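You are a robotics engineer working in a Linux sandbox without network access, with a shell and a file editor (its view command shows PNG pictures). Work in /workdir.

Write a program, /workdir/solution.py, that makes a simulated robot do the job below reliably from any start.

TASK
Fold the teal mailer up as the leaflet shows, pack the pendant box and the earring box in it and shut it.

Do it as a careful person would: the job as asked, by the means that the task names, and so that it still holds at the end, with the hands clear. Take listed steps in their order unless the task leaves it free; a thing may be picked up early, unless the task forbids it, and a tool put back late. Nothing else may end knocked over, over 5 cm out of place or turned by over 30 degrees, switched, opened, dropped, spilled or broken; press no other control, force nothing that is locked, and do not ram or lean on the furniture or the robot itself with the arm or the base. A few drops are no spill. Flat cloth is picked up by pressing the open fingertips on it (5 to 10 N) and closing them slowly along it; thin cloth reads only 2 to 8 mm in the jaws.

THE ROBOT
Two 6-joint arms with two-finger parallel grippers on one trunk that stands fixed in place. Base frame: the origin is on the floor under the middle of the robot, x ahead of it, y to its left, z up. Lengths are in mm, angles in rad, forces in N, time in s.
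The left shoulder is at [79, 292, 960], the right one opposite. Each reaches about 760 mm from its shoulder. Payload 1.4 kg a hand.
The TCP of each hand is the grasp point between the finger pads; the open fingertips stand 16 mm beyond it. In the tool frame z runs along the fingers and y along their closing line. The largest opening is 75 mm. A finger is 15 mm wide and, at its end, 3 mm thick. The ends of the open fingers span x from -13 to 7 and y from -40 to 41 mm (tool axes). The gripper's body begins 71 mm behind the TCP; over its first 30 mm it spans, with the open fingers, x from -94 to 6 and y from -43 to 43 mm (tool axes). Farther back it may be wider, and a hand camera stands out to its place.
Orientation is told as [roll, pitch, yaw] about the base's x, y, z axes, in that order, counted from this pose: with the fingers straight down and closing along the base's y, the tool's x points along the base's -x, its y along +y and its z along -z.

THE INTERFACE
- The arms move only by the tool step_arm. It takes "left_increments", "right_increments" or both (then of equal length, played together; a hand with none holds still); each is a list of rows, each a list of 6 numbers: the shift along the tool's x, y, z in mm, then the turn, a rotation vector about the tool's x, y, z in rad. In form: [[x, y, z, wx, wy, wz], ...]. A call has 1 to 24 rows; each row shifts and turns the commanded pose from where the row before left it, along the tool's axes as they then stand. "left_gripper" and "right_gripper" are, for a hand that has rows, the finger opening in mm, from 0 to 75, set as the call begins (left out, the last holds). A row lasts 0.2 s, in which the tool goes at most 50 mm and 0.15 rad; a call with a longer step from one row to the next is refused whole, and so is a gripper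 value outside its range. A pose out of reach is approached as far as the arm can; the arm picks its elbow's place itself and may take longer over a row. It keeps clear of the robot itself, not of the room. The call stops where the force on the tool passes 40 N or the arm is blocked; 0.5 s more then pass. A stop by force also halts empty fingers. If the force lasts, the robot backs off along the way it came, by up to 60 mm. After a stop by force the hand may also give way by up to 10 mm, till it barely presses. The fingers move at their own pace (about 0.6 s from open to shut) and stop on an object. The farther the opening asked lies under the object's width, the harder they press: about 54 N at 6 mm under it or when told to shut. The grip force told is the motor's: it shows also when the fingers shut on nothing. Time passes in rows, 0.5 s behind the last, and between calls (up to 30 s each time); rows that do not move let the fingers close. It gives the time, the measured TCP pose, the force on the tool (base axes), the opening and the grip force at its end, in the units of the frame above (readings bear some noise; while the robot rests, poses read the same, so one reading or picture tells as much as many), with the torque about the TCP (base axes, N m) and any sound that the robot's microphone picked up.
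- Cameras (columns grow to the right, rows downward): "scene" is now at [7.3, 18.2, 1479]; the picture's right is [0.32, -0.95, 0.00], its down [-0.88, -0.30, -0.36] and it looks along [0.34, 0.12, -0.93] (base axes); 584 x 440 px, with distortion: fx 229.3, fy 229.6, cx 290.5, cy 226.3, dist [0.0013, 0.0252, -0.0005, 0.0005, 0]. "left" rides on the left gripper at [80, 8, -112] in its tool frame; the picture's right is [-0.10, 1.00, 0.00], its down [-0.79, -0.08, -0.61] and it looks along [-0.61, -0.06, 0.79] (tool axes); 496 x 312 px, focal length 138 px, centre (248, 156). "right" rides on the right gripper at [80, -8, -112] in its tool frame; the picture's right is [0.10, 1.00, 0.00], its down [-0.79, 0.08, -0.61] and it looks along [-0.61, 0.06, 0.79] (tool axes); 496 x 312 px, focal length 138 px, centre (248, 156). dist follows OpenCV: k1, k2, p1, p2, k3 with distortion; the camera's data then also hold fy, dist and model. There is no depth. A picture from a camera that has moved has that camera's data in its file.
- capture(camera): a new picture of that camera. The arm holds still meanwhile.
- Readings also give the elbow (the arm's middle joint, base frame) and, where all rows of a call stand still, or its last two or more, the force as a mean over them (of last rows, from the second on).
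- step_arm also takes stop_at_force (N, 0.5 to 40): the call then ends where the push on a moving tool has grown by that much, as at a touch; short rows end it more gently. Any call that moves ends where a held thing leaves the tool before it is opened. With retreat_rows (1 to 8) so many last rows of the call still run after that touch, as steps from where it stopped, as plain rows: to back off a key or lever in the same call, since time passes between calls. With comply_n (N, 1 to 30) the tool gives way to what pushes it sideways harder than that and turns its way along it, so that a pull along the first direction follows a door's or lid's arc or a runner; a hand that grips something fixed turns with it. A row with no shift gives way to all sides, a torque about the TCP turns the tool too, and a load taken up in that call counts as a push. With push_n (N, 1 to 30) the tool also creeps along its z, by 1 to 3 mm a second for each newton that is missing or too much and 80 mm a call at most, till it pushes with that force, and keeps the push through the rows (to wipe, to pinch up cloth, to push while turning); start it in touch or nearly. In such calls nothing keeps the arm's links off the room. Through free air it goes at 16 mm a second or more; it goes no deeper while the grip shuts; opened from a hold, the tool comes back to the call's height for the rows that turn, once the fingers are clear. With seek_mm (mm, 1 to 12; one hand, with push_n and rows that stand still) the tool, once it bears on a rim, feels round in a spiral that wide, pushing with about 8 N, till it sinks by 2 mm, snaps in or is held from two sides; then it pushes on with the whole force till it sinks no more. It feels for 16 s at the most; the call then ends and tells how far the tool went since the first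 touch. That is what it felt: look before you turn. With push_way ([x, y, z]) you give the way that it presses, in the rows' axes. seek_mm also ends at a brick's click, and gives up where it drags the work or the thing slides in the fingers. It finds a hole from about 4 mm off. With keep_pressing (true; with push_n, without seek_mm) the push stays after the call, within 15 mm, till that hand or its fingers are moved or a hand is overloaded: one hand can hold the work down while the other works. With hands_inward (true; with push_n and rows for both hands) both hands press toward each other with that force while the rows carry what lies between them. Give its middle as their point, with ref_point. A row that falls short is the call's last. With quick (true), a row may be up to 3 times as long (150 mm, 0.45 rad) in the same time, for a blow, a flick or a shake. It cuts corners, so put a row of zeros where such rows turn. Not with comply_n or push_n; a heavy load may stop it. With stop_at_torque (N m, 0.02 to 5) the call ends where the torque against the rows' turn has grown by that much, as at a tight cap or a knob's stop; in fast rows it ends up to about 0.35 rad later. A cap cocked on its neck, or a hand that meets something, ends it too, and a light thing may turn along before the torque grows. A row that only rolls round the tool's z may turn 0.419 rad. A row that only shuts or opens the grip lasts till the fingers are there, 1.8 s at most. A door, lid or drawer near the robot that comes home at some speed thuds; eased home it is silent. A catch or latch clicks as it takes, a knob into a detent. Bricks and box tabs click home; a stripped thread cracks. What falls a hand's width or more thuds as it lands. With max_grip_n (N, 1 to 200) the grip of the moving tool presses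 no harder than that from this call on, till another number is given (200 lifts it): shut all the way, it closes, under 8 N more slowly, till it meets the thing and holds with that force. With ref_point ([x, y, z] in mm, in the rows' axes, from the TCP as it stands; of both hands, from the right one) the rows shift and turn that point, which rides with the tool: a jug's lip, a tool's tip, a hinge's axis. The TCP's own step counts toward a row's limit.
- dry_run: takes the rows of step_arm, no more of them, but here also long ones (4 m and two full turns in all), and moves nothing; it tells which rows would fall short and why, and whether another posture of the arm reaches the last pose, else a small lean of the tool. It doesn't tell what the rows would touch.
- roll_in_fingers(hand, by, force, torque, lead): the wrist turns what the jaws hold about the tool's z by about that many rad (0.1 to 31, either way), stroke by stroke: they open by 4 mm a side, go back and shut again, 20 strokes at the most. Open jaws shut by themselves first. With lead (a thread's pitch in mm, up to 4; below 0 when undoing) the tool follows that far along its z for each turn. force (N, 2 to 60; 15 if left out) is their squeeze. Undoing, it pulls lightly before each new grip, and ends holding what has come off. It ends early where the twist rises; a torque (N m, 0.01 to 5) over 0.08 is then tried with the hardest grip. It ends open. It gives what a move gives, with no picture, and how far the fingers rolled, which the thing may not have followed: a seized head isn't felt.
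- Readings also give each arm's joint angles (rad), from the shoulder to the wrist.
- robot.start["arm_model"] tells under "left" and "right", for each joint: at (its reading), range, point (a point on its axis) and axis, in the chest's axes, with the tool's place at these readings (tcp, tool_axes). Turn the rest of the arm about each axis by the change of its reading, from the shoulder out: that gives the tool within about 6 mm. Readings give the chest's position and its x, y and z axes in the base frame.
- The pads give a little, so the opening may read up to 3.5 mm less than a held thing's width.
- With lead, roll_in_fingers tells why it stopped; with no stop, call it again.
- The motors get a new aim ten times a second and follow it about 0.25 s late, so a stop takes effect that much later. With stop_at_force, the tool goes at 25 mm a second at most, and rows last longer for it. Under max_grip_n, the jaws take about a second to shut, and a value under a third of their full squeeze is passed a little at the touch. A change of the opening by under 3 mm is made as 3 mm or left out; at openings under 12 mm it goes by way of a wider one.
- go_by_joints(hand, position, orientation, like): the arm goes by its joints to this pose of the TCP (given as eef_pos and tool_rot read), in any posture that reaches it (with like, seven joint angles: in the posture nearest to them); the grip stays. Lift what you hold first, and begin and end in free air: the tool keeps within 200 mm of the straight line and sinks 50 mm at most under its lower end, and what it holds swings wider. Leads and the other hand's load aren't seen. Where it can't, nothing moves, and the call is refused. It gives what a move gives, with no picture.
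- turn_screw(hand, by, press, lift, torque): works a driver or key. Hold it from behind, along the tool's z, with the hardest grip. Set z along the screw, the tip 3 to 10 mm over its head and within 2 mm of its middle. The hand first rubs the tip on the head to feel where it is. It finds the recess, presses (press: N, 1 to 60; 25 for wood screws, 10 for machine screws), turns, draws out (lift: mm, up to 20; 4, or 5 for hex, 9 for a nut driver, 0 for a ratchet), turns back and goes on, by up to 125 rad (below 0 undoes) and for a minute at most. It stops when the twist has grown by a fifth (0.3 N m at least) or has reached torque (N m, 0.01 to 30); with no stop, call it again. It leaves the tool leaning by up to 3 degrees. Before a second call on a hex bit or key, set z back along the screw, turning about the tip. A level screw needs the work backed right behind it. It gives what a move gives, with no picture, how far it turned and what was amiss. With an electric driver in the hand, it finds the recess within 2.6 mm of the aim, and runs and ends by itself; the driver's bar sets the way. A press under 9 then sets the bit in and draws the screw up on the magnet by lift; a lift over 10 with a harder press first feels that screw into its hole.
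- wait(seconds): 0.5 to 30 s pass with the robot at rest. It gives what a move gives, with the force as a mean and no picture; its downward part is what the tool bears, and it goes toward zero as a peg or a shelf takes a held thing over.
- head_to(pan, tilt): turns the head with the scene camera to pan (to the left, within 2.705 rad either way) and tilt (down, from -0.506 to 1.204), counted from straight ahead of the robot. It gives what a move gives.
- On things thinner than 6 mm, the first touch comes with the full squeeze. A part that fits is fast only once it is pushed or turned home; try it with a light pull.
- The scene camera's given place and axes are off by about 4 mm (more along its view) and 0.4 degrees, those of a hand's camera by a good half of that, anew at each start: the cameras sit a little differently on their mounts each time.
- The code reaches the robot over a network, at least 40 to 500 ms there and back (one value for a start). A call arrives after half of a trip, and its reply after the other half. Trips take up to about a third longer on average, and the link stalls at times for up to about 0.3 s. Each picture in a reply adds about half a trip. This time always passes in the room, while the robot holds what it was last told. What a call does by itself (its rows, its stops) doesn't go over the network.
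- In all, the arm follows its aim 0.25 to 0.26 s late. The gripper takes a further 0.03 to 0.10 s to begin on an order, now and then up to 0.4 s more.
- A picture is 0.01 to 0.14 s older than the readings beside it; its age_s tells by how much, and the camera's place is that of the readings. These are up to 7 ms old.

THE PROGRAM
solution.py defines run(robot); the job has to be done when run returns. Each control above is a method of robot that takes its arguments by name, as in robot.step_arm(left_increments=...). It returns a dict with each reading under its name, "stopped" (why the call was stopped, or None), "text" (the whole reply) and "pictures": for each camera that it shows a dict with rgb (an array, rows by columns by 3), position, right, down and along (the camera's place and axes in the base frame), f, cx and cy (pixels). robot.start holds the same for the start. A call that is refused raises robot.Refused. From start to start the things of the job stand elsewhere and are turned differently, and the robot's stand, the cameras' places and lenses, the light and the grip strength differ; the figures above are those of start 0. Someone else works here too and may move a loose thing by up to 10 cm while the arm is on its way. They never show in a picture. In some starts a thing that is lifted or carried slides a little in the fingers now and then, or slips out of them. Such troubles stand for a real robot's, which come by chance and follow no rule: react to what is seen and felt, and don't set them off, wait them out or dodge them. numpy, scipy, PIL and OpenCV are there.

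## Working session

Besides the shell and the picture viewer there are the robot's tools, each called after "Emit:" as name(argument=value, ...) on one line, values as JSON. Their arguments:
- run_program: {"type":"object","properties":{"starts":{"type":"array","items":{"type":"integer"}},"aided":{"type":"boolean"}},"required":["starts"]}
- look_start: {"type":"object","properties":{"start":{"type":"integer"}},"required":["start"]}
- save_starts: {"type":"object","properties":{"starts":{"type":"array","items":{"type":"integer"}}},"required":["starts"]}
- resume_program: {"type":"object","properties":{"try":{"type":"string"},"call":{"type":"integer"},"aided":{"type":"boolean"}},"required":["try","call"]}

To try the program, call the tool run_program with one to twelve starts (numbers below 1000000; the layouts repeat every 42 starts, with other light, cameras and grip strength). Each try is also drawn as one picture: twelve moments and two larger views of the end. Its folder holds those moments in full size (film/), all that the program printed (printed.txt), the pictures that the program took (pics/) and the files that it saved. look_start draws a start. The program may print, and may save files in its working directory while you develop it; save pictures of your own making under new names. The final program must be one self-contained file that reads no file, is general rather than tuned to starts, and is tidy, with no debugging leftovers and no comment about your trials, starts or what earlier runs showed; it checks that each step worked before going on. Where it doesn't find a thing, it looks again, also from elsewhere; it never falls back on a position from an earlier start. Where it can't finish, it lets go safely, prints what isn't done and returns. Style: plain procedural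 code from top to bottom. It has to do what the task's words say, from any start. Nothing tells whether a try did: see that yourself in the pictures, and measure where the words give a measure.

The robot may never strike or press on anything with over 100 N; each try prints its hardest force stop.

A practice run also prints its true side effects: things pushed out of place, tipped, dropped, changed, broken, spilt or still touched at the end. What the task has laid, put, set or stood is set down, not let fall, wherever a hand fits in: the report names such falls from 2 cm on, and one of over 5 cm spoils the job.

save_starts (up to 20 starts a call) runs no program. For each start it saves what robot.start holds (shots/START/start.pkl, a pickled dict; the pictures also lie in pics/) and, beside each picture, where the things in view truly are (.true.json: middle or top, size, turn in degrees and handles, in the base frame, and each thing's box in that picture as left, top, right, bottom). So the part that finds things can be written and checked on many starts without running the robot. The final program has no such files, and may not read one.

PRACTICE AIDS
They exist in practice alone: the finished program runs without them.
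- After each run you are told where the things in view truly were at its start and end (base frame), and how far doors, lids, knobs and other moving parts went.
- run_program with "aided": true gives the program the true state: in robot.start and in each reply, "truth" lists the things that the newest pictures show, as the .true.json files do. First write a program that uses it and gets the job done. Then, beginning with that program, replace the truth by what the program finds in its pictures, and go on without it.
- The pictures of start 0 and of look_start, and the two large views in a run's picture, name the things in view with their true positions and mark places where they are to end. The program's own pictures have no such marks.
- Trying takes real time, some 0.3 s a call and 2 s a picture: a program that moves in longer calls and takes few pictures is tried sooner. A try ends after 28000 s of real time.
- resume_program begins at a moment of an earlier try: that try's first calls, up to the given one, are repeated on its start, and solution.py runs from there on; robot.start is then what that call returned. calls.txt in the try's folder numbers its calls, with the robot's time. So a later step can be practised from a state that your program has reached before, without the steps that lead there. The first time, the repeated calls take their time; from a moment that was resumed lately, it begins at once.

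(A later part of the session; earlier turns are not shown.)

```bash
cd /workdir; sed -n 431,840p ops.py
```

```text
        return rate(hand, paths, 0, shapes, cost, beside, job.get('touching', family(job['panel'])))

    figures, mark = search([-270, -270, 0, 0, *[-40] * 3, *[-20] * 3, *low], [180, 180, 88, 1, *[40] * 3, *[20] * 3, *high], judge, 2500, 12, seed)
    return mark, figures, push_paths(job, figures[None])[0][0, 1:]


def press(hand, make_job, figures):
    """Lead a panel through the job's shapes with the shut fingers. Gives the job, the path and the panel's normals."""
    path = push_paths(make_job(), figures[None])[0][0]
    approach(hand, np.vstack([shift(0, 0, max(TABLE + 15 - path[0, 2, 3], 0)) @ path[:1], path]), 0)
    look_again(hand)
    job = make_job()
    entry, *path = push_paths(job, figures[None])[0][0]
    path, normals, forces = np.array(path), panel(job['panel'], shape(job['bends']))[:, :3, 2], push_forces(job)
    debug('push', hand, described(path[0]), described(path[(len(path) - 1) // 2]), described(path[-1]))
    settle(hand, shift(0, 0, 3) @ entry)
    move(hand, [entry, path[0]], speed=7)
    entered = described(where(hand))
    held, weight = S['goal'][other(hand)]
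    for steps in np.array_split(np.arange(len(path)), job.get('parts', 2)):
        braced = weight[:3] - forces[steps] * [0.8, 0.8, 0] * (other(hand) in S['hold'])
        drive({hand: aim_along(hand, path[steps], forces[steps]), other(hand): aim_along(other(hand), [held] * len(steps), braced)},
              speed=job.get('speed', 10))
        entered += described(where(hand))
        if 'parts' in job: peek(hand, job['panel'])
    for force in job.get('stamp', ()):
        if np.linalg.norm(S['reply'][hand + '_force']) < 25:
            move(hand, path[-1], [0, 0, -force], speed=6, rest=3)
            debug('   stamp', force, described(where(hand)), S['reply'][hand + '_force'])
            if force > 10: peek(hand, next(iter(job['bends'])))
    debug('   got', entered, S['reply'][hand + '_force'])
    peek(hand, next(iter(job['bends'])))
    return job, path, normals, (held, weight)


def push(hand, make_job, figures):
    """Overbend a crease, and let it come back to rest."""
    job, path, normals, holding = press(hand, make_job, figures)
    crease, bent = next(iter(job['bends'].items()))
    rest = max(set_after(min(bent[-1], 156)), angle(crease))
    pause(1)
    steps = np.arange(len(bent) - 2, max(np.searchsorted(bent, rest - 4) - 2, -1), -1)
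    easing = job['force'] * normals[steps] * np.maximum(bent[steps, None] - rest, 0) / (bent[-1] - rest)
    drive({hand: aim_along(hand, path[steps], easing), other(hand): aim_along(other(hand), *holding)}, speed=10)
    move(hand, shift(*(-6 * normals[steps[-1]])) @ path[steps[-1]] @ shift(0, 0, -15), speed=20)
    S['x'][SLOT[crease]] = rest
    look(crease, *[name for name in family(crease)[1:] if 'ear' in name])


def stroke(hand, make_job, figures):
    """Push the lid to where it stays by itself."""
    job, path, normals, holding = press(hand, make_job, figures)
    clear = shift(*(-12 * normals[-1])) @ path[-1]
    drive({hand: aim_along(hand, clear), other(hand): aim_along(other(hand), *holding)}, speed=4)
    move(hand, clear @ shift(0, 0, -30), speed=15)
    S['x'][:22] = shape(job['bends'])[-1]
    look(otherwise=SPRUNG)


def fork_paths(job, figures):
    """Paths on which the nearly shut fingers slip over a panel's edge, turn with it and come off again.
    Also gives how deep the panel sits between them."""
    frames = panel(job['panel'], shape(job['bends']))
    way, first, last, out, along = figures.T[:, :, None]
    slant = first + (last - first) * np.linspace(0, 1, len(frames))
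    local = shift(out, along) @ turn(2, slant) @ turn(1, -90) @ turn(2, 90 * np.sign(way))
    lines = BORDER[INDEX[job['panel']]]
    depth = (-(local[..., :2, 3] @ lines[:, :2].T + lines[:, 2]) / np.maximum(-local[..., :2, 2] @ lines[:, :2].T, 0.01)).min(-1)
    paths = frames @ local
    clear = paths @ shift(0, 0, -depth - 16)
    return np.concatenate([clear[:, :1], paths, clear[:, -1:]], 1), depth


def plan_fork(hand, job, beside=None, seed=None):
    shapes = shape(job['bends'])

    def judge(figures):
        paths, depth = fork_paths(job, figures)
        cost = 0.6 * np.maximum(np.abs(depth - 29).max(1) - 3, 0) + 0.03 * np.abs(figures[:, 1] - figures[:, 2]) + 0.01 * np.abs(figures[:, 1])
        marks = rate(hand, paths[:, 1:-1], 3, shapes, cost, beside, [job['panel']])
        good = marks > -999
        ends = rate(hand, paths[good][:, [0, 1, -2, -1]], FORK_OPEN, shapes[[0, 0, -1, -1]], cost[good], beside, [job['panel']], False)
        marks[good] = np.minimum(marks[good], ends)
        return marks

    figures, mark = search([-1, -110, -110, 20, -job['width']], [1, 110, 110, 36, job['width']], judge, 4000, 9, seed)
    return mark, figures, fork_paths(job, figures[None])[0][0, 1:-1]


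def fork(hand, make_job, figures):
    """Bend a crease with its panel held lightly between the fingers."""
    approach(hand, fork_paths(make_job(), figures[None])[0][0], FORK_OPEN)
    look_again(hand)
    job = make_job()
    entry, *path, out = fork_paths(job, figures[None])[0][0]
    debug('fork', hand, figures, described(path[0]), described(path[-1]))
    settle(hand, entry)
    move(hand, path[0], speed=10)
    move(hand, path[0], grip=0, max_grip_n=12, rest=5)
    if S['reply'][hand + '_width'] < 0.8:
        raise Trouble('the %s hand missed the %s' % (hand, job['panel']))
    move(hand, path[1:-2], speed=10, rest=5)
    debug('   got', described(where(hand)), described(path[-3]), S['reply'][hand + '_force'], S['reply'][hand + '_width'], S['reply'][hand + '_grasp_force'])
    peek(hand, job['panel'])
    move(hand, path[-2:], speed=10)
    move(hand, path[-1], grip=FORK_OPEN, max_grip_n=200)
    move(hand, out, speed=12)
    S['x'][:22] = shape(job['bends'])[-1]
    look(*[name for name in job['bends'] if name != 'tilt'])


def plan_fold(hand, job, attempts=3):
    """Work for this hand and a hold by the other that keep clear of each other: by how much they beat a fair mark, the hold, the work."""
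    def holding(path):
        beside = None if path is None else joints_for(hand, path)
        if not job['pins']:
            return 99, None
        if job['pins'][0] in HOLDS:
            return HOLDS[job['pins'][0]][0](other(hand), shape(job['bends']), beside)
        loads = ((inv(mailer()) @ path)[:, :3, 3], push_forces(job) @ mailer()[:3, :3]) if 'force' in job else None
        return max((plan_pin(other(hand), spots, shape(job['bends']), beside, loads=loads) for spots in job['pins']), key=lambda plan: plan[0])

    plan, fair, found = job.get('how', PUSH)[0], job.get('fair', 2), []
    for attempt in range(attempts):
        hold_first = job['pins'] == [CLAMP] and attempt == 0
        mark, figures, path = (99, None, None) if hold_first else plan(hand, job)
        held, place = holding(path)
        if not hold_first:
            found.append((min(mark, held) - fair, place, figures))
        if hold_first or held < min(mark, 5):
            mark, figures, path = plan(hand, job, joints_for(other(hand), mailer() @ place), figures)
            held, place = holding(path)
            found.append((min(mark, held) - fair, place, figures))
        debug('plan', hand, job['panel'], 'work %.0f pin %.0f' % (mark, held))
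        if max(mark for mark, *_ in found) > 0:
            break
    return max(found, key=lambda plan: plan[0])


def ease(hand, job):
    free = card_room(shape(job['bends'])).min()
    return free if free < 0 else plan_fold(hand, job, 1)[0]


def fold(hand, make_job, leeway):
    """One hand pins the mailer, the other does the job. Tells whether they could, with so much less than a fair mark."""
    helper, job, mark = other(hand), make_job(), -99
    plan, act = job.get('how', PUSH)
    fair = job.get('fair', 2)
    if card_room(shape(job['bends'])).min() < -leeway:
        return False
    if still_holds(helper, job['pins'], shape(job['bends'])):
        mark, figures, _ = plan(hand, job, S['q'][helper])
        debug('plan', hand, job['panel'], 'work %.0f, same pin' % mark)
    if mark < fair + 2:
        mark, place, figures = plan_fold(hand, job)
        if mark < -leeway:
            return False
        let_go(hand)
        if not job['pins']:
            park(helper)
        elif job['pins'][0] in HOLDS:
            HOLDS[job['pins'][0]][1](helper, place)
        else:
            pin(helper, place, 21)
        figures = plan(hand, make_job(), S['q'][helper], figures)[1]
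    act(hand, make_job, figures)
    return True


PUSH, STROKE, FORK = (plan_push, push), (plan_push, stroke), (plan_fork, fork)


def run_to(crease, most, least=-70, count=8, early=0):
    return {crease: np.linspace(max(angle(crease) - early, least), most, count), 'tilt': np.zeros(count)}


def overbend(wall, most, *run):
    """The run of a wall that is bent far over; the side walls, which lie flat, turn its ears back meanwhile."""
    bends = run_to(wall, most, *run)
    back = np.interp(bends[wall], [134, 146, 160], [0, -22, -73])
    return bends | {ear: np.minimum(angle(ear), back) for ear in family(wall) if 'ear' in ear}


def riding(name, count=8):
    """The angles of a flap that rides on the fingers while they scoop under it."""
    return {name: np.linspace(max(angle(name), 42), max(angle(name), 30), count)}


def scoop_job(most=96):
    return dict(panel='lid', bends=run_to('back wall', most, 4) | riding('left lid wing'), spots=[(-98, 162), (-92, 176)], force=1.3,
                inward=(20, 0), soon=3.5, entry=(-52, 0, 0), under=33, pins=[((-20, -30), (74, 30))])


def back_job(most=159):
    return dict(panel='lid', bends=overbend('back wall', most), spots=[(-62, 120), (30, 128)], inward=(0, -26), wide=True, force=1.6,
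                touching=['lid', 'back wall'], fair=-4, stamp=(8, 17, 25), pins=[STRIP['right']])


def front_job(most=158):
    job = dict(panel='front wall', force=2.2, touching=['front wall'], stamp=(8, 17, 23), pins=[((-60, 0), (60, 24))])
    if angle('front wall') > 45:
        return job | dict(bends=overbend('front wall', most, 0, 10), spots=[(24, -102), (60, -98)], entry=(0, -12, -4))
    return job | dict(bends=overbend('front wall', most, 8, 10, 4), spots=[(24, -109), (60, -109)], inward=(0, 7), soon=2.5, flank=10,
                      entry=(0, -17, 6), under=60, snug=1.3 * (np.arange(10) < 3))


def upright_job(wall, side):
    job = dict(panel=wall, bends=run_to(wall, 94, count=4), force=1.2, fair=-2, pins=[STRIP[other(side)]])
    if 'back' in wall:
        return job | dict(spots=[(-75, 90), (75, 136)], wide=True)
    return job | dict(spots=[(-75, -100), (75, -90)])


def across(side):
    """Where to hold the mailer for work on this side."""
    return [CLAMP if rolled(other(side)) else ((35 * SIDE[side] - 35, -30), (35 * SIDE[side] + 35, 25))]


def wing_job(side, most=160):
    x, wing = -SIDE[side], side + ' lid wing'
    return dict(panel=wing, bends=run_to(wing, most) | {'lid': angle('lid') + np.array([0, 5, 6, 4, 1, -3, -6, -8])},
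                spots=[(114 * x, 148), (117 * x, 156)], inward=(3 * x, 6), force=1.9, flank=2, pins=[CLAMP])


def there_and_back(crease, most, rest):
    return {crease: np.r_[np.linspace(angle(crease), most, 5), (most + rest) / 2, rest], 'tilt': np.zeros(7)}


def flatten_job(side, most=-29):
    wing = side + ' lid wing'
    return dict(how=FORK, panel=wing, bends=there_and_back(wing, most, -6), width=25, pins=[STRIP[other(side)]] * (not rolled(other(side))) + across(side))


def tuck_job(most=108, lean=-20):
    """The lid is leaned back meanwhile, which brings the whole turn within the wrist's range."""
    lid = np.interp(np.arange(7), [0, 4, 6], [angle('lid'), lean, -5])
    return dict(how=FORK, panel='tuck flap', bends=there_and_back('tuck flap', most, 56) | {'lid': lid}, width=58, pins=[CLAMP])


def ear_job(name, most=153):
    x, y = -SIDE[name.split()[0]], 1 if 'back' in name else -1
    return dict(panel=name, bends=run_to(name, most, count=9), spots=[(122 * x, 64 * y), (128 * x, 69 * y)], force=1.0, flank=1,
                pins=across(name.split()[0]))


def side_job(side):
    x, outer, most = -SIDE[side], side + ' outer wall', 91
    job = dict(panel=outer, force=2.0, pins=across(side))
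    if angle(outer) > 30:
        return job | dict(bends=run_to(outer, most), spots=[(136 * x, -25), (144 * x, 25)])
    return job | dict(bends=run_to(outer, most, 5) | riding(side + ' inner wall'), spots=[(172 * x, -25), (177 * x, 25)], inward=(-32 * x, 0), entry=(62 * x, 0, 0), under=35)


# ---------------------------------------------------------------- rolling a side wall

# Step by step: the opening, the angles of outer wall, wall top and inner wall, and where the fingertip is on the inner wall.
BITE = np.array([[60, 0, 0, 0, 40, 16], [60, 0, 0, 0, 40, 5], [60, 75, 6, 28, 40, 5], [60, 90, 17, 42, 40, 4], [56, 90, 45, 42, 42, 3],
                 [53, 90, 70, 42, 46, 3], [48, 90, 94, 42, 51, 2], [37, 90, 96, 54, 52, 2], [26, 90, 92, 72, 53, 2], [10.5, 90, 82, 98, 52, 2]])


# To seat the tab: how far the hand rolls inward as it presses down, and how hard it grips meanwhile.
SEATING = [(7, 15), (-3, 8), (10, 22), (-4, 7), (13, 30), (-4, 6), (15, 38), (0, 6), (9, 12)]


def bite_paths(job, figures):
    """The open fingers lay the inner wall over with one tip and come down astride the outer wall.
    Where the inner wall hangs over already, the other tip has to raise the outer wall. Also gives the openings."""
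    x, shapes = -SIDE[job['panel'].split()[0]], shape(job['bends'])
    way, ahead, y, swing, roll = figures.T[:, :, None]
    early = np.array([1, 1, 1, 1, 0.6, 0.3, 0, 0, 0, 0])
    R = mailer() @ turn(1, x * roll * early) @ turn(2, swing * early) @ turn(0, ahead) @ stance(90 * np.sign(way))
    tips = (panel(job['panel'], shapes) @ shift(BITE[:, 4], x * y, -BITE[:, 5]))[..., :3, 3]
    outward, wall = -R[..., :3, 1] * np.sign(way)[..., None] * x, panel(job['panel'].replace('inner', 'outer'), shapes)
    span = (((wall[:, :3, 3] - tips) * wall[:, :3, 2]).sum(-1) - CARD) / (outward * wall[:, :3, 2]).sum(-1)
    openings = np.clip(span + np.r_[12, 4, np.zeros(8)] + 999 * (raised(job['panel']) < 70), BITE[-1, 0], BITE[:, 0])
    return pose(R, tips + outward * openings[..., None] / 2), openings


def plan_bite(hand, job, beside=None, seed=None):
    shapes = shape(job['bends'])

    def judge(figures):
        paths, openings = bite_paths(job, figures)
        cost = 0.1 * np.abs(figures[:, 1:] - [10, 0, 0, 38]).sum(1)
        return np.min([rate(hand, paths[:, part], openings[:, part[1]].mean(), shapes[part], cost, beside, SIDE_WALLS) for part in ([0, 2, 3], [4, 5], [6, 7, 8])], 0)

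    figures, mark = search([-1, -30, -22, -20, 25], [1, 45, 22, 20, 50], judge, 300, 7, seed)
    return mark, figures, bite_paths(job, figures[None])[0][0]


def bite(hand, make_job, figures):
    """Roll a side wall over the ears, till its tab sits in the slot."""
    (path,), (openings,) = bite_paths(make_job(), figures[None])
    approach(hand, path, openings[0])
    look_again(hand)
    job = make_job()
    (path,), (openings,) = bite_paths(job, figures[None])
    names = list(job['bends'])
    debug('bite', hand, figures, openings)
    settle(hand, path[0])
    for T, opening in zip(path[1:-1], openings[1:-1]):
        move(hand, T, speed=8, grip=None if abs(opening - S['opening'][hand]) < 1 else opening, max_grip_n=15)
        if T is path[3] or np.allclose(T, path[3]): peek(hand, names[2])
    peek(hand, names[2])
    S['clicked'] = False
    for force in (22, 45):
        move(hand, path[-1], grip=0, max_grip_n=force, speed=3, rest=8)
        debug('squeezed', S['reply'][hand + '_width'], S['reply'][hand + '_grasp_force'], described(where(hand)), S['reply'][hand + '_force'])
        peek(hand, names[2])
        if S['reply'][hand + '_width'] < 10.5:
            break
    held = pose(path[-1], where(hand)[:3, 3])
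    for roll, grip in SEATING:
        held[2, 3] = np.clip(where(hand)[2, 3] + 2, TABLE + 11, held[2, 3])
        move(hand, pose(mailer() @ turn(1, roll * SIDE[hand]) @ inv(mailer()) @ held, held[:3, 3]), [0, 0, -17], grip=0, max_grip_n=grip, speed=3, rest=3)
        debug('seating', roll, grip, S['reply'][hand + '_width'], S['reply'][hand + '_grasp_force'], described(where(hand)), S['reply'][hand + '_force'])
        peek(hand, names[2])
        if S['clicked']:
            break
    move(hand, held, speed=6)
    move(hand, held, grip=34, max_grip_n=200)
    move(hand, held @ shift(0, 0, -75), speed=12)
    S['x'][:22] = shape(dict(zip(names + ['front wall', 'back wall'], (90, 81, 99, 89, 89))))
    if not S['clicked']:
        look(otherwise=dict(zip(names, (51, 53, 55))))
    if angle(names[0]) > 80 and raised(names[2]) > 165:
        S['latched'].add(hand)
        look()


def bite_job(side):
    bends = {name: np.maximum(BITE[:, 1 + k], min(angle(name), 90)) for k, name in enumerate(family(side + ' outer wall'))}
    return dict(how=(plan_bite, bite), panel=side + ' inner wall', bends=bends, fair=-15,
                pins=[CLAMP if rolled(other(side)) else STRIP[other(side)]])


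# ---------------------------------------------------------------- shutting the lid

# Step by step: the angles of lid and tuck flap, then how far along and how far off the flap and the lid the two fingertips are.
SHUT = np.array([[0, 55, 42, 14, 125, 24], [0, 55, 42, 2, 115, 20], [14, 66, 42, 0, 100, 14], [21, 85, 42, 0, 84, 7], [24, 103, 41, 0, 72, 0],
                 [36, 116, 38, 0, 72, 0], [50, 122, 36, 0, 72, 0], [65, 116, 33, 0, 72, 0], [74, 106, 20, 9, 70, 0], [82, 98, 9, 13, 68, 0],
                 [91, 90, -4, 14, 66, 0]])
SPRUNG = {'lid': 45, 'tuck flap': 55}


def shut_paths(job, figures):
    """The open fingers come down astride the crease of the tuck flap: one bends the flap in, the other presses the lid.
    Also gives the openings."""
    way, pitch, late, x, roll, swing = figures.T[:, :, None]
    early = np.clip((7 - np.arange(len(SHUT))) / 3, 0, 1)
    front, rear = ((inv(mailer()) @ panel(name, shape(job['bends'])) @ shift(SHUT[:, k], 0, -CARD - SHUT[:, k + 1]))[:, :3, 3]
                   for k, name in ((2, 'tuck flap'), (4, 'lid')))
    opening = np.linalg.norm(rear - front, axis=1)
    roll = np.degrees(np.arcsin((rear - front)[:, 2] / opening)) + roll * np.clip((4 - np.arange(len(SHUT))) / 2, 0, 1)
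    R = turn(2, swing * early) @ turn(0, roll) @ turn(1, late + (pitch - late) * early) @ stance(90 + 90 * np.sign(way))
    middle = front + R[..., :3, 1] * -np.sign(way)[..., None] * opening[:, None] / 2 + x[..., None] * [1, 0, 0]
    middle[..., 2] += 6 * np.abs(R[..., 2, 0])
    return mailer() @ pose(R, middle), opening


def plan_shut(hand, job, beside=None, seed=None):
    shapes = shape(job['bends'])

    def judge(figures):
        (paths, opening), cost = shut_paths(job, figures), 0.05 * np.abs(figures[:, 1:] - [0, 0, 0, 10, 0]).sum(1)
        return np.min([rate(hand, paths[:, part], opening[part[0]], shapes[part], cost, beside, ['lid', 'tuck flap', 'front wall'])
                       for part in ([0, 1, 2, 3], [4, 5, 6, 7], [8, 9, 10])], 0)

    figures, mark = search([-1, -50, -50, -30, 0, -12], [1, 50, 50, 30, 36, 12], judge, 500, 7, seed)
    return mark, figures, shut_paths(job, figures[None])[0][0]


def shut(hand, make_job, figures):
    """Lead the tuck flap in behind the front wall and press the lid home."""
    approach(hand, shut_paths(make_job(), figures[None])[0][0], 58)
    look_again(hand)
    job = make_job()
    (path,), openings = shut_paths(job, figures[None])
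    debug('shut', hand, figures)
    settle(hand, path[0])
    along = -panel('lid', shape(job['bends']))[:, :3, 0]
    for T, row, opening, way, bend, press in zip(path[1:], SHUT[1:], openings[1:], along[1:], [0, 0.4, 1.1, 1.8, 2.2, 2.3, 1.9, 0, 0, 0], [0, 0, 0, 0, 1, 1.5, 2, 4, 4.5, 8]):
        force = bend * way - [0, 0, press]
        drive({hand: aim_along(hand, T, force), other(hand): aim_along(other(hand), S['goal'][other(hand)][0], force * [-0.7, -0.7, 0])}, speed=6, **{hand + '_gripper': float(opening)})
        S['opening'][hand] = opening
        debug('shutting', row[:2], S['reply'][hand + '_width'], described(where(hand)), described(T))
        peek(hand, 'tuck flap')
    pause(2)
    move(hand, shift(0, 0, 30) @ path[-1], speed=8)
    S['x'][:22] = shape({'lid': 90, 'tuck flap': 90})
    look(otherwise=SPRUNG)


def shut_job():
    bends = {name: np.r_[np.maximum(SHUT[:7, k], angle(name)), SHUT[7:, k]] for k, name in enumerate(('lid', 'tuck flap'))}
    bends['tuck flap'][:2] = angle('tuck flap')
    return dict(how=(plan_shut, shut), panel='tuck flap', bends=bends, pins=[PROP])


def home_job():
    lid = np.linspace(min(angle('lid'), 85), 91, 4)
    bends = {'lid': lid, 'tuck flap': np.interp(lid, [55, 70, 91], [107, 103, 89]), 'tilt': 0 * lid}
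    return dict(how=STROKE, panel='lid', bends=bends, spots=[(-25, 190), (25, 200)], force=1.5, flank=0, speed=5, stamp=(4, 8), pins=[])
```

```bash
cd /workdir; cat vision.py things.py
```

```text
from motion import *
from scipy.optimize import least_squares


# ---------------------------------------------------------------- seeing the mailer

def rim_samples():
    """Points along the panels' borders: panel, place, direction, and whether the card is cut there rather than creased."""
    rows = []
    for i, outline in enumerate(OUTLINE):
        for a, b in zip(outline, np.roll(outline, -1, 0)):
            count = int(np.linalg.norm(b - a) / 6)
            for p in a + (b - a) * (np.arange(count)[:, None] + 0.5) / max(count, 1):
                x, y, _ = flat = apply(FLAT[i], [*p, 0])
                joined = [j for j in range(len(NAMES)) if i == PARENT[j] or j == PARENT[i]]
                creased = any(depth_in(NAMES[j], apply(inv(FLAT[j]), flat)) > -0.2 for j in joined)
                if not (abs(x) < 13 and y < -110 or abs(x) > 220 and abs(y) < 13):
                    rows.append((i, *p, *unit(b - a), not creased))
    rows = np.array(rows)
    return rows[:, 0].astype(int), rows[:, 1:3], rows[:, 3:5], rows[:, 5] > 0


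def face_samples():
    grid = np.mgrid[3.5:190:14, -91:92:14].reshape(2, -1).T
    rows = [(i, *p) for i, name in enumerate(NAMES) for p in grid - [94 * (i == 0), 0] if depth_in(name, p) > 3]
    return np.array(rows)[:, 0].astype(int), np.c_[np.array(rows)[:, 1:], np.zeros(len(rows))]


RIM_PANEL, RIM_PLACE, RIM_WAY, RIM_CUT = rim_samples()
FACE_PANEL, FACE_PLACE = face_samples()


def project(view, camera, points):
    p = apply(inv(camera), points)
    return np.where(p[..., 2:] > 15, p[..., :2] / np.maximum(p[..., 2:], 1) * view['f'] + view['centre'], -999)


def rays(view, camera, pixels):
    xy = (pixels - view['centre']) / view['f']
    return unit(np.concatenate([xy, np.ones_like(xy[..., :1])], -1) @ camera[:3, :3].T)


def sample(image, pixels):
    """The picture's values at these pixels; zero outside it."""
    flat = np.asarray(pixels, np.float32).reshape(-1, 2)
    padded = np.resize(flat, (len(flat) // 1000 + 1, 1000, 2))
    values = cv2.remap(image, padded, None, cv2.INTER_LINEAR)
    return values.reshape((-1,) + image.shape[2:])[:len(flat)].reshape(pixels.shape[:-1] + image.shape[2:])


def camera_of(view, x=None):
    """Where the camera truly stood, by the estimate x."""
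    x = S['x'] if x is None else x
    name = view['name']
    seat = x[..., ARM[name] + 9 * (name in HANDS):][..., :6]
    seat = view['seat'] @ pose(Rotation.from_rotvec(np.radians(seat[..., 3:])).as_matrix(), seat[..., :3])
    return calibrated(name, view['q'], x)[..., 5, :, :] @ seat if name in HANDS else seat


def prepare(name, picture):
    """A picture made ready for measuring: its colours, how teal each pixel is, and where the robot does not hide the room."""
    rgb, f, centre = picture['rgb'], picture['f'], np.array([picture['cx'], picture['cy']])
    if 'dist' in picture:
        given, wanted = (np.array([[f, 0, centre[0]], [0, fy, centre[1]], [0, 0, 1]]) for fy in (picture['fy'], f))
        rgb = cv2.undistort(rgb, given, np.array(picture['dist']), None, wanted)
    colour = cv2.GaussianBlur(rgb.astype(np.float32), (0, 0), 0.6)
    red, green, blue = np.moveaxis(colour, 2, 0)
    teal = np.clip((np.minimum(green, 0.5 * (green + blue)) - red) / (colour.mean(2) + 14) * 3.5 - 0.45, 0, 1)
    told = pose(np.array([picture['right'], picture['down'], picture['along']]).T, picture['position'])
    view = dict(name=name, f=f, centre=centre - 0.5, colour=colour, teal=teal, seat=told)
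    if name in HANDS:
        seat = S['seat'].setdefault(name, inv(forward(name, S['q'][name])) @ told)
        S['q'][name] = inverse(name, told @ inv(seat))
        view.update(q=S['q'][name], seat=seat)
    camera = camera_of(view)
    view['grid'] = np.moveaxis(np.mgrid[1.5:rgb.shape[0]:4, 1.5:rgb.shape[1]:4][::-1], 0, 2)
    way = rays(view, camera, view['grid'])
    hidden = np.zeros(way.shape[:2], bool)
    for height in (823, 907):
        far = (height - camera[2, 3]) / (way[..., 2] + 1e-9)
        hidden |= (far > 0) & (camera[0, 3] + far * way[..., 0] < 180)
    for hand in HANDS:
        centres, radii, _ = body(hand, S['q'][hand], S['reply'][hand + '_width'])
        upper = np.linspace([80, 300 * SIDE[hand], 940], centres[0], 7)
        centres, radii = np.vstack([centres, upper]), np.r_[radii, np.full(len(upper), 38)]
        far = np.linalg.norm(centres - camera[:3, 3], axis=1)
        seen = far > radii + 40 * (hand == name)
        wide = np.arcsin((radii[seen] + (1.5 if hand == name else 7)) / (far[seen] + 7)) + 2.5 / f
        hidden |= (way @ unit(centres - camera[:3, 3])[seen].T > np.cos(wide)).any(2)
    view['open'] = cv2.resize((~hidden).astype(np.float32), rgb.shape[1::-1])
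    view['open'][:3] = view['open'][-3:] = view['open'][:, :3] = view['open'][:, -3:] = 0
    return view


def first_hit(frames, eye, way):
    """For rays (K, n, 3) from the eye into K shapes: which panel each meets first, and how far off (inf for none)."""
    back = inv(frames).astype(np.float32)
    start = apply(back, eye.astype(np.float32)).astype(np.float32)[:, :, None]
    way = way.astype(np.float32)[:, None] @ np.swapaxes(back[..., :3, :3], -1, -2)
    far = -start[..., 2] / (way[..., 2] + 1e-9)
    lines = BORDER.astype(np.float32)
    outside = ((start[..., :2] + far[..., None] * way[..., :2]) @ np.swapaxes(lines[..., :2], 1, 2) + lines[:, None, :, 2]).max(-1)
    far = np.where((outside < 1.2) & (far > 0), far, np.inf)
    return far.argmin(1), far.min(1)


def rim_in_view(view, camera, frames, chosen):
    """The chosen rim samples of K shapes as the camera sees them: their place on the panel, pixel, outward direction,
    weight (zero where hidden or not to be made out) and whether more card lies beyond them."""
    F, eye = frames[:, RIM_PANEL[chosen]], camera[:3, 3]
    place, way = RIM_PLACE[chosen], RIM_WAY[chosen]
    along = (F[..., :3, :2] @ way[:, :, None])[..., 0]
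    side = np.sign(((eye - F[..., :3, 3]) * F[..., :3, 2]).sum(-1))
    normal, outward = F[..., :3, 2] * side[..., None], np.cross(along, F[..., :3, 2])
    points = (F[..., :3, :2] @ place[:, :, None])[..., 0] + F[..., :3, 3] + CARD * normal
    pixel = project(view, camera, points)
    step, aside = project(view, camera, points + along) - pixel, project(view, camera, points + outward) - pixel
    out = unit(step[..., ::-1] * [1, -1])
    across = (aside * out).sum(-1)
    out *= np.sign(across)[..., None]
    far = np.linalg.norm(points - eye, axis=-1)
    within, beyond = (first_hit(frames, eye, rays(view, camera, pixel + reach * out)) for reach in (-2.5, 2 + 2.5 * view['f'] / far[..., None]))
    seen = (within[0] == RIM_PANEL[chosen]) & (beyond[1] > far - np.where(RIM_CUT[chosen], 3, 14)) & (beyond[0] != RIM_PANEL[chosen]) | (
        (within[0] == RIM_PANEL[chosen]) & np.isinf(beyond[1]))
    inner = np.isfinite(beyond[1])
    alike = np.abs((frames[np.arange(len(frames))[:, None], beyond[0], :3, 2] * normal).sum(-1)) > 0.9
    cut_shows = RIM_CUT[chosen] & ((outward * (eye - points)).sum(-1) / far * 3 * view['f'] / far > 0.9)
    seen &= (~inner | ~alike | cut_shows) & (np.abs(across) > 0.15) & (sample(view['open'], pixel) > 0.9)
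    weight = seen * np.minimum(np.linalg.norm(step, axis=-1) * 1.2, 1) * np.where(inner & ~cut_shows, 0.5, 1)
    return np.concatenate([place + 0 * side[..., None], CARD * side[..., None]], -1), pixel, out, weight, inner


def edge_marks(view, pixel, out, inner, reach):
    """How much the picture looks like the card's edge at each half pixel within reach of these pixels."""
    steps = np.arange(-reach - 2, reach + 2.1, 0.5)
    at = pixel[..., None, :] + steps[:, None] * out[..., None, :]
    aside = 1.3 * out[..., None, ::-1] * [1, -1]
    colour, teal = (sample(view[key], at + aside) + sample(view[key], at - aside) for key in ('colour', 'teal'))
    change = np.linalg.norm(colour[..., 6:-2, :] - colour[..., 2:-6, :], axis=-1)
    change /= change + 0.3 * colour[..., :-8, 1] + 25
    return 1.5 * change * teal[..., :-8] / 2 * (1 - np.minimum(teal[..., 7:-1], teal[..., 8:]) / 2 * np.where(inner, 0.25, 0.9)[..., None])


def fit(views, x, P):
    """The estimate and its covariance after fitting the card's edges in these views; x and P are those before."""
    start, tight, doubt = x, np.linalg.inv(P), P
    everything = np.arange(len(RIM_PANEL))
    for trust in (0.002, 0.01, 0.05, 0.25, 1, 1):
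        tried = x + np.vstack([np.zeros(SIZE), 0.02 * np.eye(SIZE)])
        frames = panels(tried)
        rows = []
        for view in views:
            cameras = camera_of(view, tried)
            place, pixel, out, weight, inner = (a[0] for a in rim_in_view(view, cameras[0], frames[:1], everything))
            seen = weight > 0
            F = frames[:, RIM_PANEL[seen]]
            points = (F[..., :3, :3] @ place[seen, :, None])[..., 0] + F[..., :3, 3]
            pixels = project(view, cameras, points)
            J = ((pixels[1:] - pixels[0]) * out[seen]).sum(-1).T / 0.02
            spread = np.sqrt(((J @ doubt) * J).sum(1) + 1.5)
            reach = int(np.clip(2.5 * spread.max(initial=0), 4, 26))
            steps = np.arange(-reach, reach + 0.1, 0.5)
            marks = edge_marks(view, pixel[seen], out[seen], inner[seen], reach)
            best = (marks * np.exp(-0.2 * (steps / spread[:, None]) ** 2)).argmax(1)
            near = np.maximum(marks - 0.75 * marks[np.arange(len(best)), best, None], 0) * (np.abs(steps - steps[best, None]) < 1.6)
            found = np.clip((marks[np.arange(len(best)), best] - 0.15) / 0.25, 0, 1)
            noise = 0.5 + 0.6 * view['f'] / np.linalg.norm(points[0] - cameras[0, :3, 3], axis=1)
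            rows.append(np.c_[J, near @ steps / (near.sum(1) + 1e-9), weight[seen], found, noise, RIM_PANEL[seen]])
        rows = np.vstack(rows)
        J, (miss, weight, found, noise, owner) = rows[:, :SIZE], rows[:, SIZE:].T
        left = miss * 0
        for _ in range(5):
            agree = found / (1 + (left / (1.2 * noise * trust ** -0.25)) ** 2) ** 2
            weighted = J.T * (trust * weight * agree / (2.5 * noise) ** 2)
            doubt = np.linalg.inv(tight + weighted @ J)
            step = doubt @ (weighted @ miss - tight @ (x - start))
            left = miss - J @ step
        x = x + step
    owner = owner.astype(int)
    return x, doubt, np.bincount(owner, weight, len(NAMES)), np.bincount(owner, weight * found * (np.abs(left) < 1.6 * noise), len(NAMES))


# The estimate's doubt at the start, what is added to it from look to look, and the outline of an open finger.
ARM_DOUBT = [1, 1.5, 1.5, 4, 2, 3, 12, 10, 6, 1.6, 1.6, 3, 0.25, 0.25, 0.25, *[0] * 6]
DOUBT = np.array([15, 15, 4, *[0.3] * 19, *ARM_DOUBT, *ARM_DOUBT, 3, 3, 5, 0.4, 0.4, 0.4])
ARM_WANDER = [*[0.03] * 6, *[0.1] * 3, *[0] * 6, 0.15, 0.25, 0.3, 0.45, 0.35, 0.35]
WANDER = np.array([2.5, 2.5, 1.0, *[1.5] * 16, 0.1, 0.2, 0.2, *ARM_WANDER, *ARM_WANDER, *[0] * 6])
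PLAY = [ARM[hand] + k for hand in HANDS for k in range(15, 21)]
FINGER_LINES = np.array([[(-36.5, 38.1, -26), (-9.8, 37.5, 9.7)], [(6, 40.5, 11.1), (6, 44.8, -12.9)], [(6, 44.8, -12.9), (6, 58.9, -46.3)]])


def pictures(names=('left', 'right', 'scene')):
    return [prepare(name, S['robot'].capture(camera=name)['pictures'][name]) for name in names]


def seat_camera(view):
    """Take a hand camera's true seat from the outline of the open fingers."""
    part = ARM[view['name']] + np.arange(9, 15)
    lines = np.vstack([FINGER_LINES, FINGER_LINES[:, ::-1] * [1, -1, 1]])
    points = np.concatenate(np.linspace(lines[:, 0], lines[:, 1], 8)[1:-1])
    ahead = points + np.tile(unit(lines[:, 1] - lines[:, 0]), (6, 1))

    def seen(seat, points):
        return project(view, view['seat'] @ twist(np.r_[seat[:3], np.radians(seat[3:])]), points)

    seat = np.zeros(6)
    for reach in (6, 4, 3):
        pixel = seen(seat, points)
        out = unit((seen(seat, ahead) - pixel)[:, ::-1] * [1, -1])
        steps = np.arange(-reach - 1, reach + 1.1, 0.25)
        light = sample(view['colour'], pixel[:, None] + steps[:, None] * out[:, None]).mean(-1)
        rise, steps = light[:, 8:] - light[:, :-8], steps[4:-4]
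        near = np.maximum(rise - 0.6 * rise.max(1, keepdims=True), 0) * (np.abs(steps - steps[rise.argmax(1), None]) < 1.6)
        edge = pixel + (near @ steps / (near.sum(1) + 1e-9))[:, None] * out
        weight = np.clip((rise.max(1) - 15) / 25, 0, 1)
        found = least_squares(lambda s: np.r_[((seen(s, points) - edge) * out).sum(1) * weight / 0.6, s / DOUBT[part]], seat, loss='soft_l1')
        seat = found.x
    return part, seat, np.linalg.inv(found.jac.T @ found.jac)


def family(name):
    """A panel and all that hang on it."""
    return [name] + [n for child in NAMES if BLANK[child][0] == name for n in family(child)]


def settled(name, x):
    """The angle of a crease that is known for good: those of a latched side with its ears, and the flaps of the shut lid."""
    if name.split()[0] in S['latched'] and 'wing' not in name:
        return 81 if 'top' in name else 99 if 'inner' in name else 90
    return 90 if BLANK[name][0] == 'lid' and x[SLOT['lid']] > 82 else None


def varied(x, names, figures):
    shapes = np.tile(x[:22], (len(figures), 1))
    shapes[:, [SLOT[name] for name in names]] = figures
    return shapes


def locate(views, x, reach):
    """The mailer's place, within reach (mm, mm, degrees) of x, at which its panels cover the most teal."""
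    def judge(figures):
        F = panels(x)[FACE_PANEL[::3]]
        points = apply(mailer(figures) @ inv(mailer(x)), (F[:, :3, :3] @ FACE_PLACE[::3, :, None])[..., 0] + F[:, :3, 3])
        return sum(sample(cover, project(view, camera_of(view, x), points)).mean(1) for view, cover in zip(views, covers))

    covers = [cv2.GaussianBlur((view['teal'] - 0.6) * view['open'] * (2 if view['name'] == 'scene' else 1), (0, 0), 2) for view in views]
    return np.r_[search(x[:3] - reach, x[:3] + reach, judge, int(500 + np.prod(reach) / 1000), 9)[0], x[3:]]


def merit(views, result):
    """How well a fit accounts for the edges and for the teal in these views."""
    x, _, seen, matched = result
    total = (matched - 0.4 * seen).sum()
    for view in views:
        camera, pixels = camera_of(view, x), view['grid'].reshape(-1, 2)
        far = first_hit(panels(x)[None], camera[:3, 3], rays(view, camera, pixels)[None])[1][0]
        scale = view['f'] / far[np.isfinite(far)]
        total += 0.15 * (sample(view['cover'], pixels[np.isfinite(far)]) * np.minimum(1.2 * scale, 1) / scale ** 2).sum()
    return total


def card_marks(view):
    """For each pixel: how much it speaks for card there, or against it. Teal that may be a picture in the leaflet counts for nothing."""
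    marks = (view['teal'] - 0.55) * view['open']
    if 'leaflet' in S['things']:
        (frame, half), camera = S['things']['leaflet'], camera_of(view)
        eye, way = apply(inv(frame), camera[:3, 3]) - [0, 0, half[2]], rays(view, camera, view['grid']) @ frame[:3, :3]
        printed = (np.abs(eye - way * eye[2] / (way[..., 2:] + 1e-9))[..., :2] < half[:2]).all(2) & (way[..., 2] < 0)
        marks = np.minimum(marks, 1 - cv2.resize(printed.astype(np.float32), marks.shape[::-1]))
    return marks


def limits(name):
    return (-70, 160) if 'ear' in name or 'wing' in name else (-45, 125) if name in ('lid', 'tuck flap') else (-4, 125)


def scan(views, x, names, steady=0.02):
    """The angles of these creases at which the card best matches the pictures, and how much that gains."""
    moving = [INDEX[n] for n in set(sum(map(family, names), []))]
    chosen, faces = np.flatnonzero(np.isin(RIM_PANEL, moving)), np.isin(FACE_PANEL, moving)
    thinned = len(chosen) // 70 + 1
    before = x[[SLOT[name] for name in names]]
    grid = np.meshgrid(*[np.arange(*limits(name), 4 + 3 * (len(names) - 1)) for name in names])
    figures = np.vstack([before, np.reshape(grid, (len(names), -1)).T])
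    frames = panels(varied(x, names, figures))
    marks = -steady * np.abs(figures - before).sum(1) - np.maximum(TABLE - 4 - card_points(frames)[..., 2].min(1), 0)
    F = frames[:, FACE_PANEL[faces]]
    points = (F[..., :3, :3] @ FACE_PLACE[faces, :, None])[..., 0] + F[..., :3, 3]
    rest = frames[:1].copy()
    rest[:, moving, :3, 3] = 1e6
    for view in views:
        camera = camera_of(view, x)
        _, pixel, out, weight, inner = rim_in_view(view, camera, frames, chosen[::thinned])
        marks += thinned * (weight * (np.minimum(edge_marks(view, pixel, out, inner, 1.5).max(-1), 0.55) - 0.25)).sum(1)
        way, teal = points - camera[:3, 3], sample(view['cover'], project(view, camera, points))
        before_card = np.isfinite(first_hit(rest, camera[:3, 3], unit(way).reshape(1, -1, 3))[1]).reshape(teal.shape)
        size = np.abs((unit(way) * F[..., :3, 2]).sum(-1)) * np.minimum(1.2 * view['f'] / np.linalg.norm(way, axis=-1), 1)
        marks += (size * np.minimum(teal, ~before_card)).sum(1)
    return np.r_[varied(x, names, figures[marks.argmax(), None])[0], x[22:]], marks.max() - marks[0]


def estimate(views, loose=(), otherwise=None):
    """Bring the estimate up to date. The loose creases have been worked on and may stand anywhere;
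    otherwise tells where creases would stand if the last step has failed."""
    def widened(names, by):
        return P + np.diag(np.isin(np.arange(SIZE), [SLOT[name] for name in names]) * by ** 2)

    def better(start, P, by=0):
        result = fit(views, np.r_[start[:22], x[22:]], P)
        return result if merit(views, result) > merit(views, best) + by else best

    for view in views:
        view['cover'] = card_marks(view)
    x, P = S['x'].copy(), S['P'].copy()
    x[PLAY] = P[PLAY] = P[:, PLAY] = 0
    P += np.diag(WANDER ** 2)
    P = widened([*loose, *(otherwise or ())], 8)
    best = fit(views, x, P)
    for reach in ([50, 50, 20], [130, 130, 50]):
        if best[3].sum() < (0.6 if reach[0] < 100 else 0.45) * best[2].sum() + 5:
            P = widened(['x', 'y', 'yaw', 'tilt'], 5)
            best = better(x, P)
            best = better(locate(views, x, np.array(reach)), P)
    if otherwise:
        failed = np.r_[varied(best[0], list(otherwise), [list(otherwise.values())])[0], x[22:]]
        best = better(scan(views, failed, [name for name in otherwise if 'top' not in name])[0], P)
    for name in NAMES[1:]:
        if 'top' not in name and not settled(name, best[0]):
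            names = [name, name.replace('outer', 'inner')][:1 + ('outer' in name and name in loose)]
            found, gain = scan(views, best[0], names)
            jump = np.abs(found - best[0]).max()
            if jump > 6 and gain > (0.5 if name in loose else 2 + 0.1 * jump):
                wide = widened(names, 8)
                result = better(found, wide, 0 if name in loose else 3 + 0.25 * jump)
                best, P = result, P if result is best else wide
    S['x'], S['P'], S['seen'], S['matched'] = best
    S['x'][3:19] = [settled(name, S['x']) or angle(name) for name in NAMES[1:]]
from vision import *


# ---------------------------------------------------------------- seeing the other things

ITEMS = {'pendant box': np.array([37.5, 26, 10]), 'earring box': np.array([24, 24, 9])}
BOARD = np.array([60, 100, 6])
LEAFLET = np.array([210, 164, 60])
SQUARE = np.vstack([np.c_[np.linspace(-0.85, 0.85, 6), -np.ones(6)] @ turn(2, -90 * k)[:2, :2] for k in range(4)])


def likeness(view, kind):
    """How much each pixel looks like this kind of thing, judged against the colour of the table's wood."""
    def bell(value, width):
        return np.exp(-(value / width) ** 2)

    tone = np.log(view['colour'] + 6) @ np.float32([[1, -0.5, 1 / 3], [0, 1, 1 / 3], [-1, -0.5, 1 / 3]])
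    wood = tone[(np.abs(tone - [0.65, 0, 5]) < [0.35, 0.1, 1]).all(2) & (view['open'] > 0.9)]
    warm, green, light = np.moveaxis(tone - (np.median(wood, 0) if len(wood) > 300 else np.float32([0.5, 0.04, 4.85])), 2, 0)
    if kind == 'table':
        return np.maximum(bell(warm, 0.2) * (light > -1), view['teal'])
    if kind == 'board':
        return bell(warm + 0.5, 0.22) * bell(green - 0.03, 0.15) * bell(light + 0.45, 0.5)
    if kind == 'leaflet':
        return np.maximum(bell(warm + 0.39, 0.2) * np.clip(light + 0.7, 0, 1), 0.4 * view['teal'])
    if kind == 'earring box':
        return np.clip(-green / 0.4, 0, 1) * np.minimum(np.exp(light + 0.5), 1)
    return bell(warm + 0.3, 0.2) * np.clip(light + 0.75, 0, 1.1)


def find_face(views, kind, half, frames, low, high, count=3000, rim=SQUARE):
    """The figures, between low and high, of the frame in which a rectangle stands out best in its colour, and by how much."""
    steps = np.array([0.03, 0.1, 0.25, 0.55])[:, None, None] * min(*half[:2], 150) * np.trunc(rim)
    points = np.concatenate([rim * half[:2] - steps, rim * half[:2] + steps]).reshape(-1, 2)
    points = np.c_[points, 0 * points[:, 0]]
    sights = [(view, camera_of(view), np.dstack([likeness(view, kind), view['open']]).astype(np.float32)) for view in views]

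    def judge(figures):
        F = frames(figures)
        marks, total = 0, 0
        for view, camera, image in sights:
            inside, outside = np.split(sample(image, project(view, camera, apply(F, points))), 2, axis=1)
            seen = inside[..., 1] * outside[..., 1]
            weight = (300 / np.linalg.norm(middle - camera[:3, 3])) ** (2 if kind in ITEMS else 0)
            marks, total = marks + weight * ((inside - outside)[..., 0] * seen).mean(1), total + weight
        return marks / total

    middle = frames(np.mean([low, high], 0)[None])[0, :3, 3]
    figures = search(low, high, judge, count, 6)[0]
    low, high = np.r_[figures[:2] - half[0], low[2:]], np.r_[figures[:2] + half[0], high[2:]]
    return search(low, high, judge, 600, 9, figures)


def lying_at(figures, height):
    return shift(figures[..., 0], figures[..., 1], TABLE + height) @ turn(2, figures[..., 2])


def find_room(views):
    """Find the table's front edge, the wall at its right end, the leaflet, and the board with the two boxes."""
    def tables(figures):
        return lying_at(figures, 0) @ shift(-600, 400)

    def sheets(figures):
        return corner @ shift(figures[..., 0], figures[..., 1]) @ turn(2, figures[..., 2]) @ turn(0, 54) @ shift(0, LEAFLET[1])

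    place, table = find_face(views, 'table', [600, 400], tables, [0, -800, -125], [950, -50, -15], rim=SQUARE[:12])
    corner = lying_at(place, 0)
    S['edge'] = np.r_[corner[:2, 1], corner[:2, 1] @ place[:2]]
    S['things']['wall'] = corner @ shift(300), np.array([300, 2000, 2000])
    place, leaflet = find_face(views, 'leaflet', LEAFLET, sheets, [-1100, 250, -40], [-200, 700, 40])
    S['things']['leaflet'] = sheets(place) @ shift(0, 0, 2 - LEAFLET[2]), LEAFLET
    marks = [table / 0.25, leaflet / 0.08, find_board(views, np.array([550, -100]), 450) / 0.12]
    marks += [find_item(views, name, S['things']['board'][0][:2, 3], 200, 0.08) / 0.08 for name in ITEMS]
    debug('room', corner[:2, 3], S['edge'], place, np.array(marks), *[(n, S['things'][n][0][:3, 3]) for n in S['things'] if n != 'wall'])
    return min(marks) > 1


def find_board(views, near, reach):
    place, mark = find_face(views, 'board', BOARD, lambda f: lying_at(f, 2 * BOARD[2]), [*(near - reach), -100], [*(near + reach), 100], 20 * reach)
    if mark > 0.12 or 'board' not in S['things']:
        S['things']['board'] = lying_at(place, BOARD[2]), BOARD
    return mark


def support(places):
    """How high above the table a thing rests at these places."""
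    points = np.c_[places[:, :2], np.full(len(places), TABLE + 1)]
    return np.maximum(2 * BOARD[2] * (box_distance(points, *S['things']['board']) < 1), 2 * CARD * (card_distance(panels(shape()), points)[0] < 1))


def find_item(views, name, near, reach, least):
    """Look for a box within reach of a place, and note where it lies if it stands out by at least so much."""
    half = ITEMS[name]

    def tops(figures):
        return lying_at(figures, support(figures) + 2 * half[2] + figures[:, 3])

    place, mark = find_face(views, name, half, tops, [*(near - reach), -100, -3], [*(near + reach), 100, 2], int(500 + reach ** 2 / 8))
    if mark > least:
        S['things'][name] = tops(place[None])[0] @ shift(0, 0, -half[2]), half
    return mark
```

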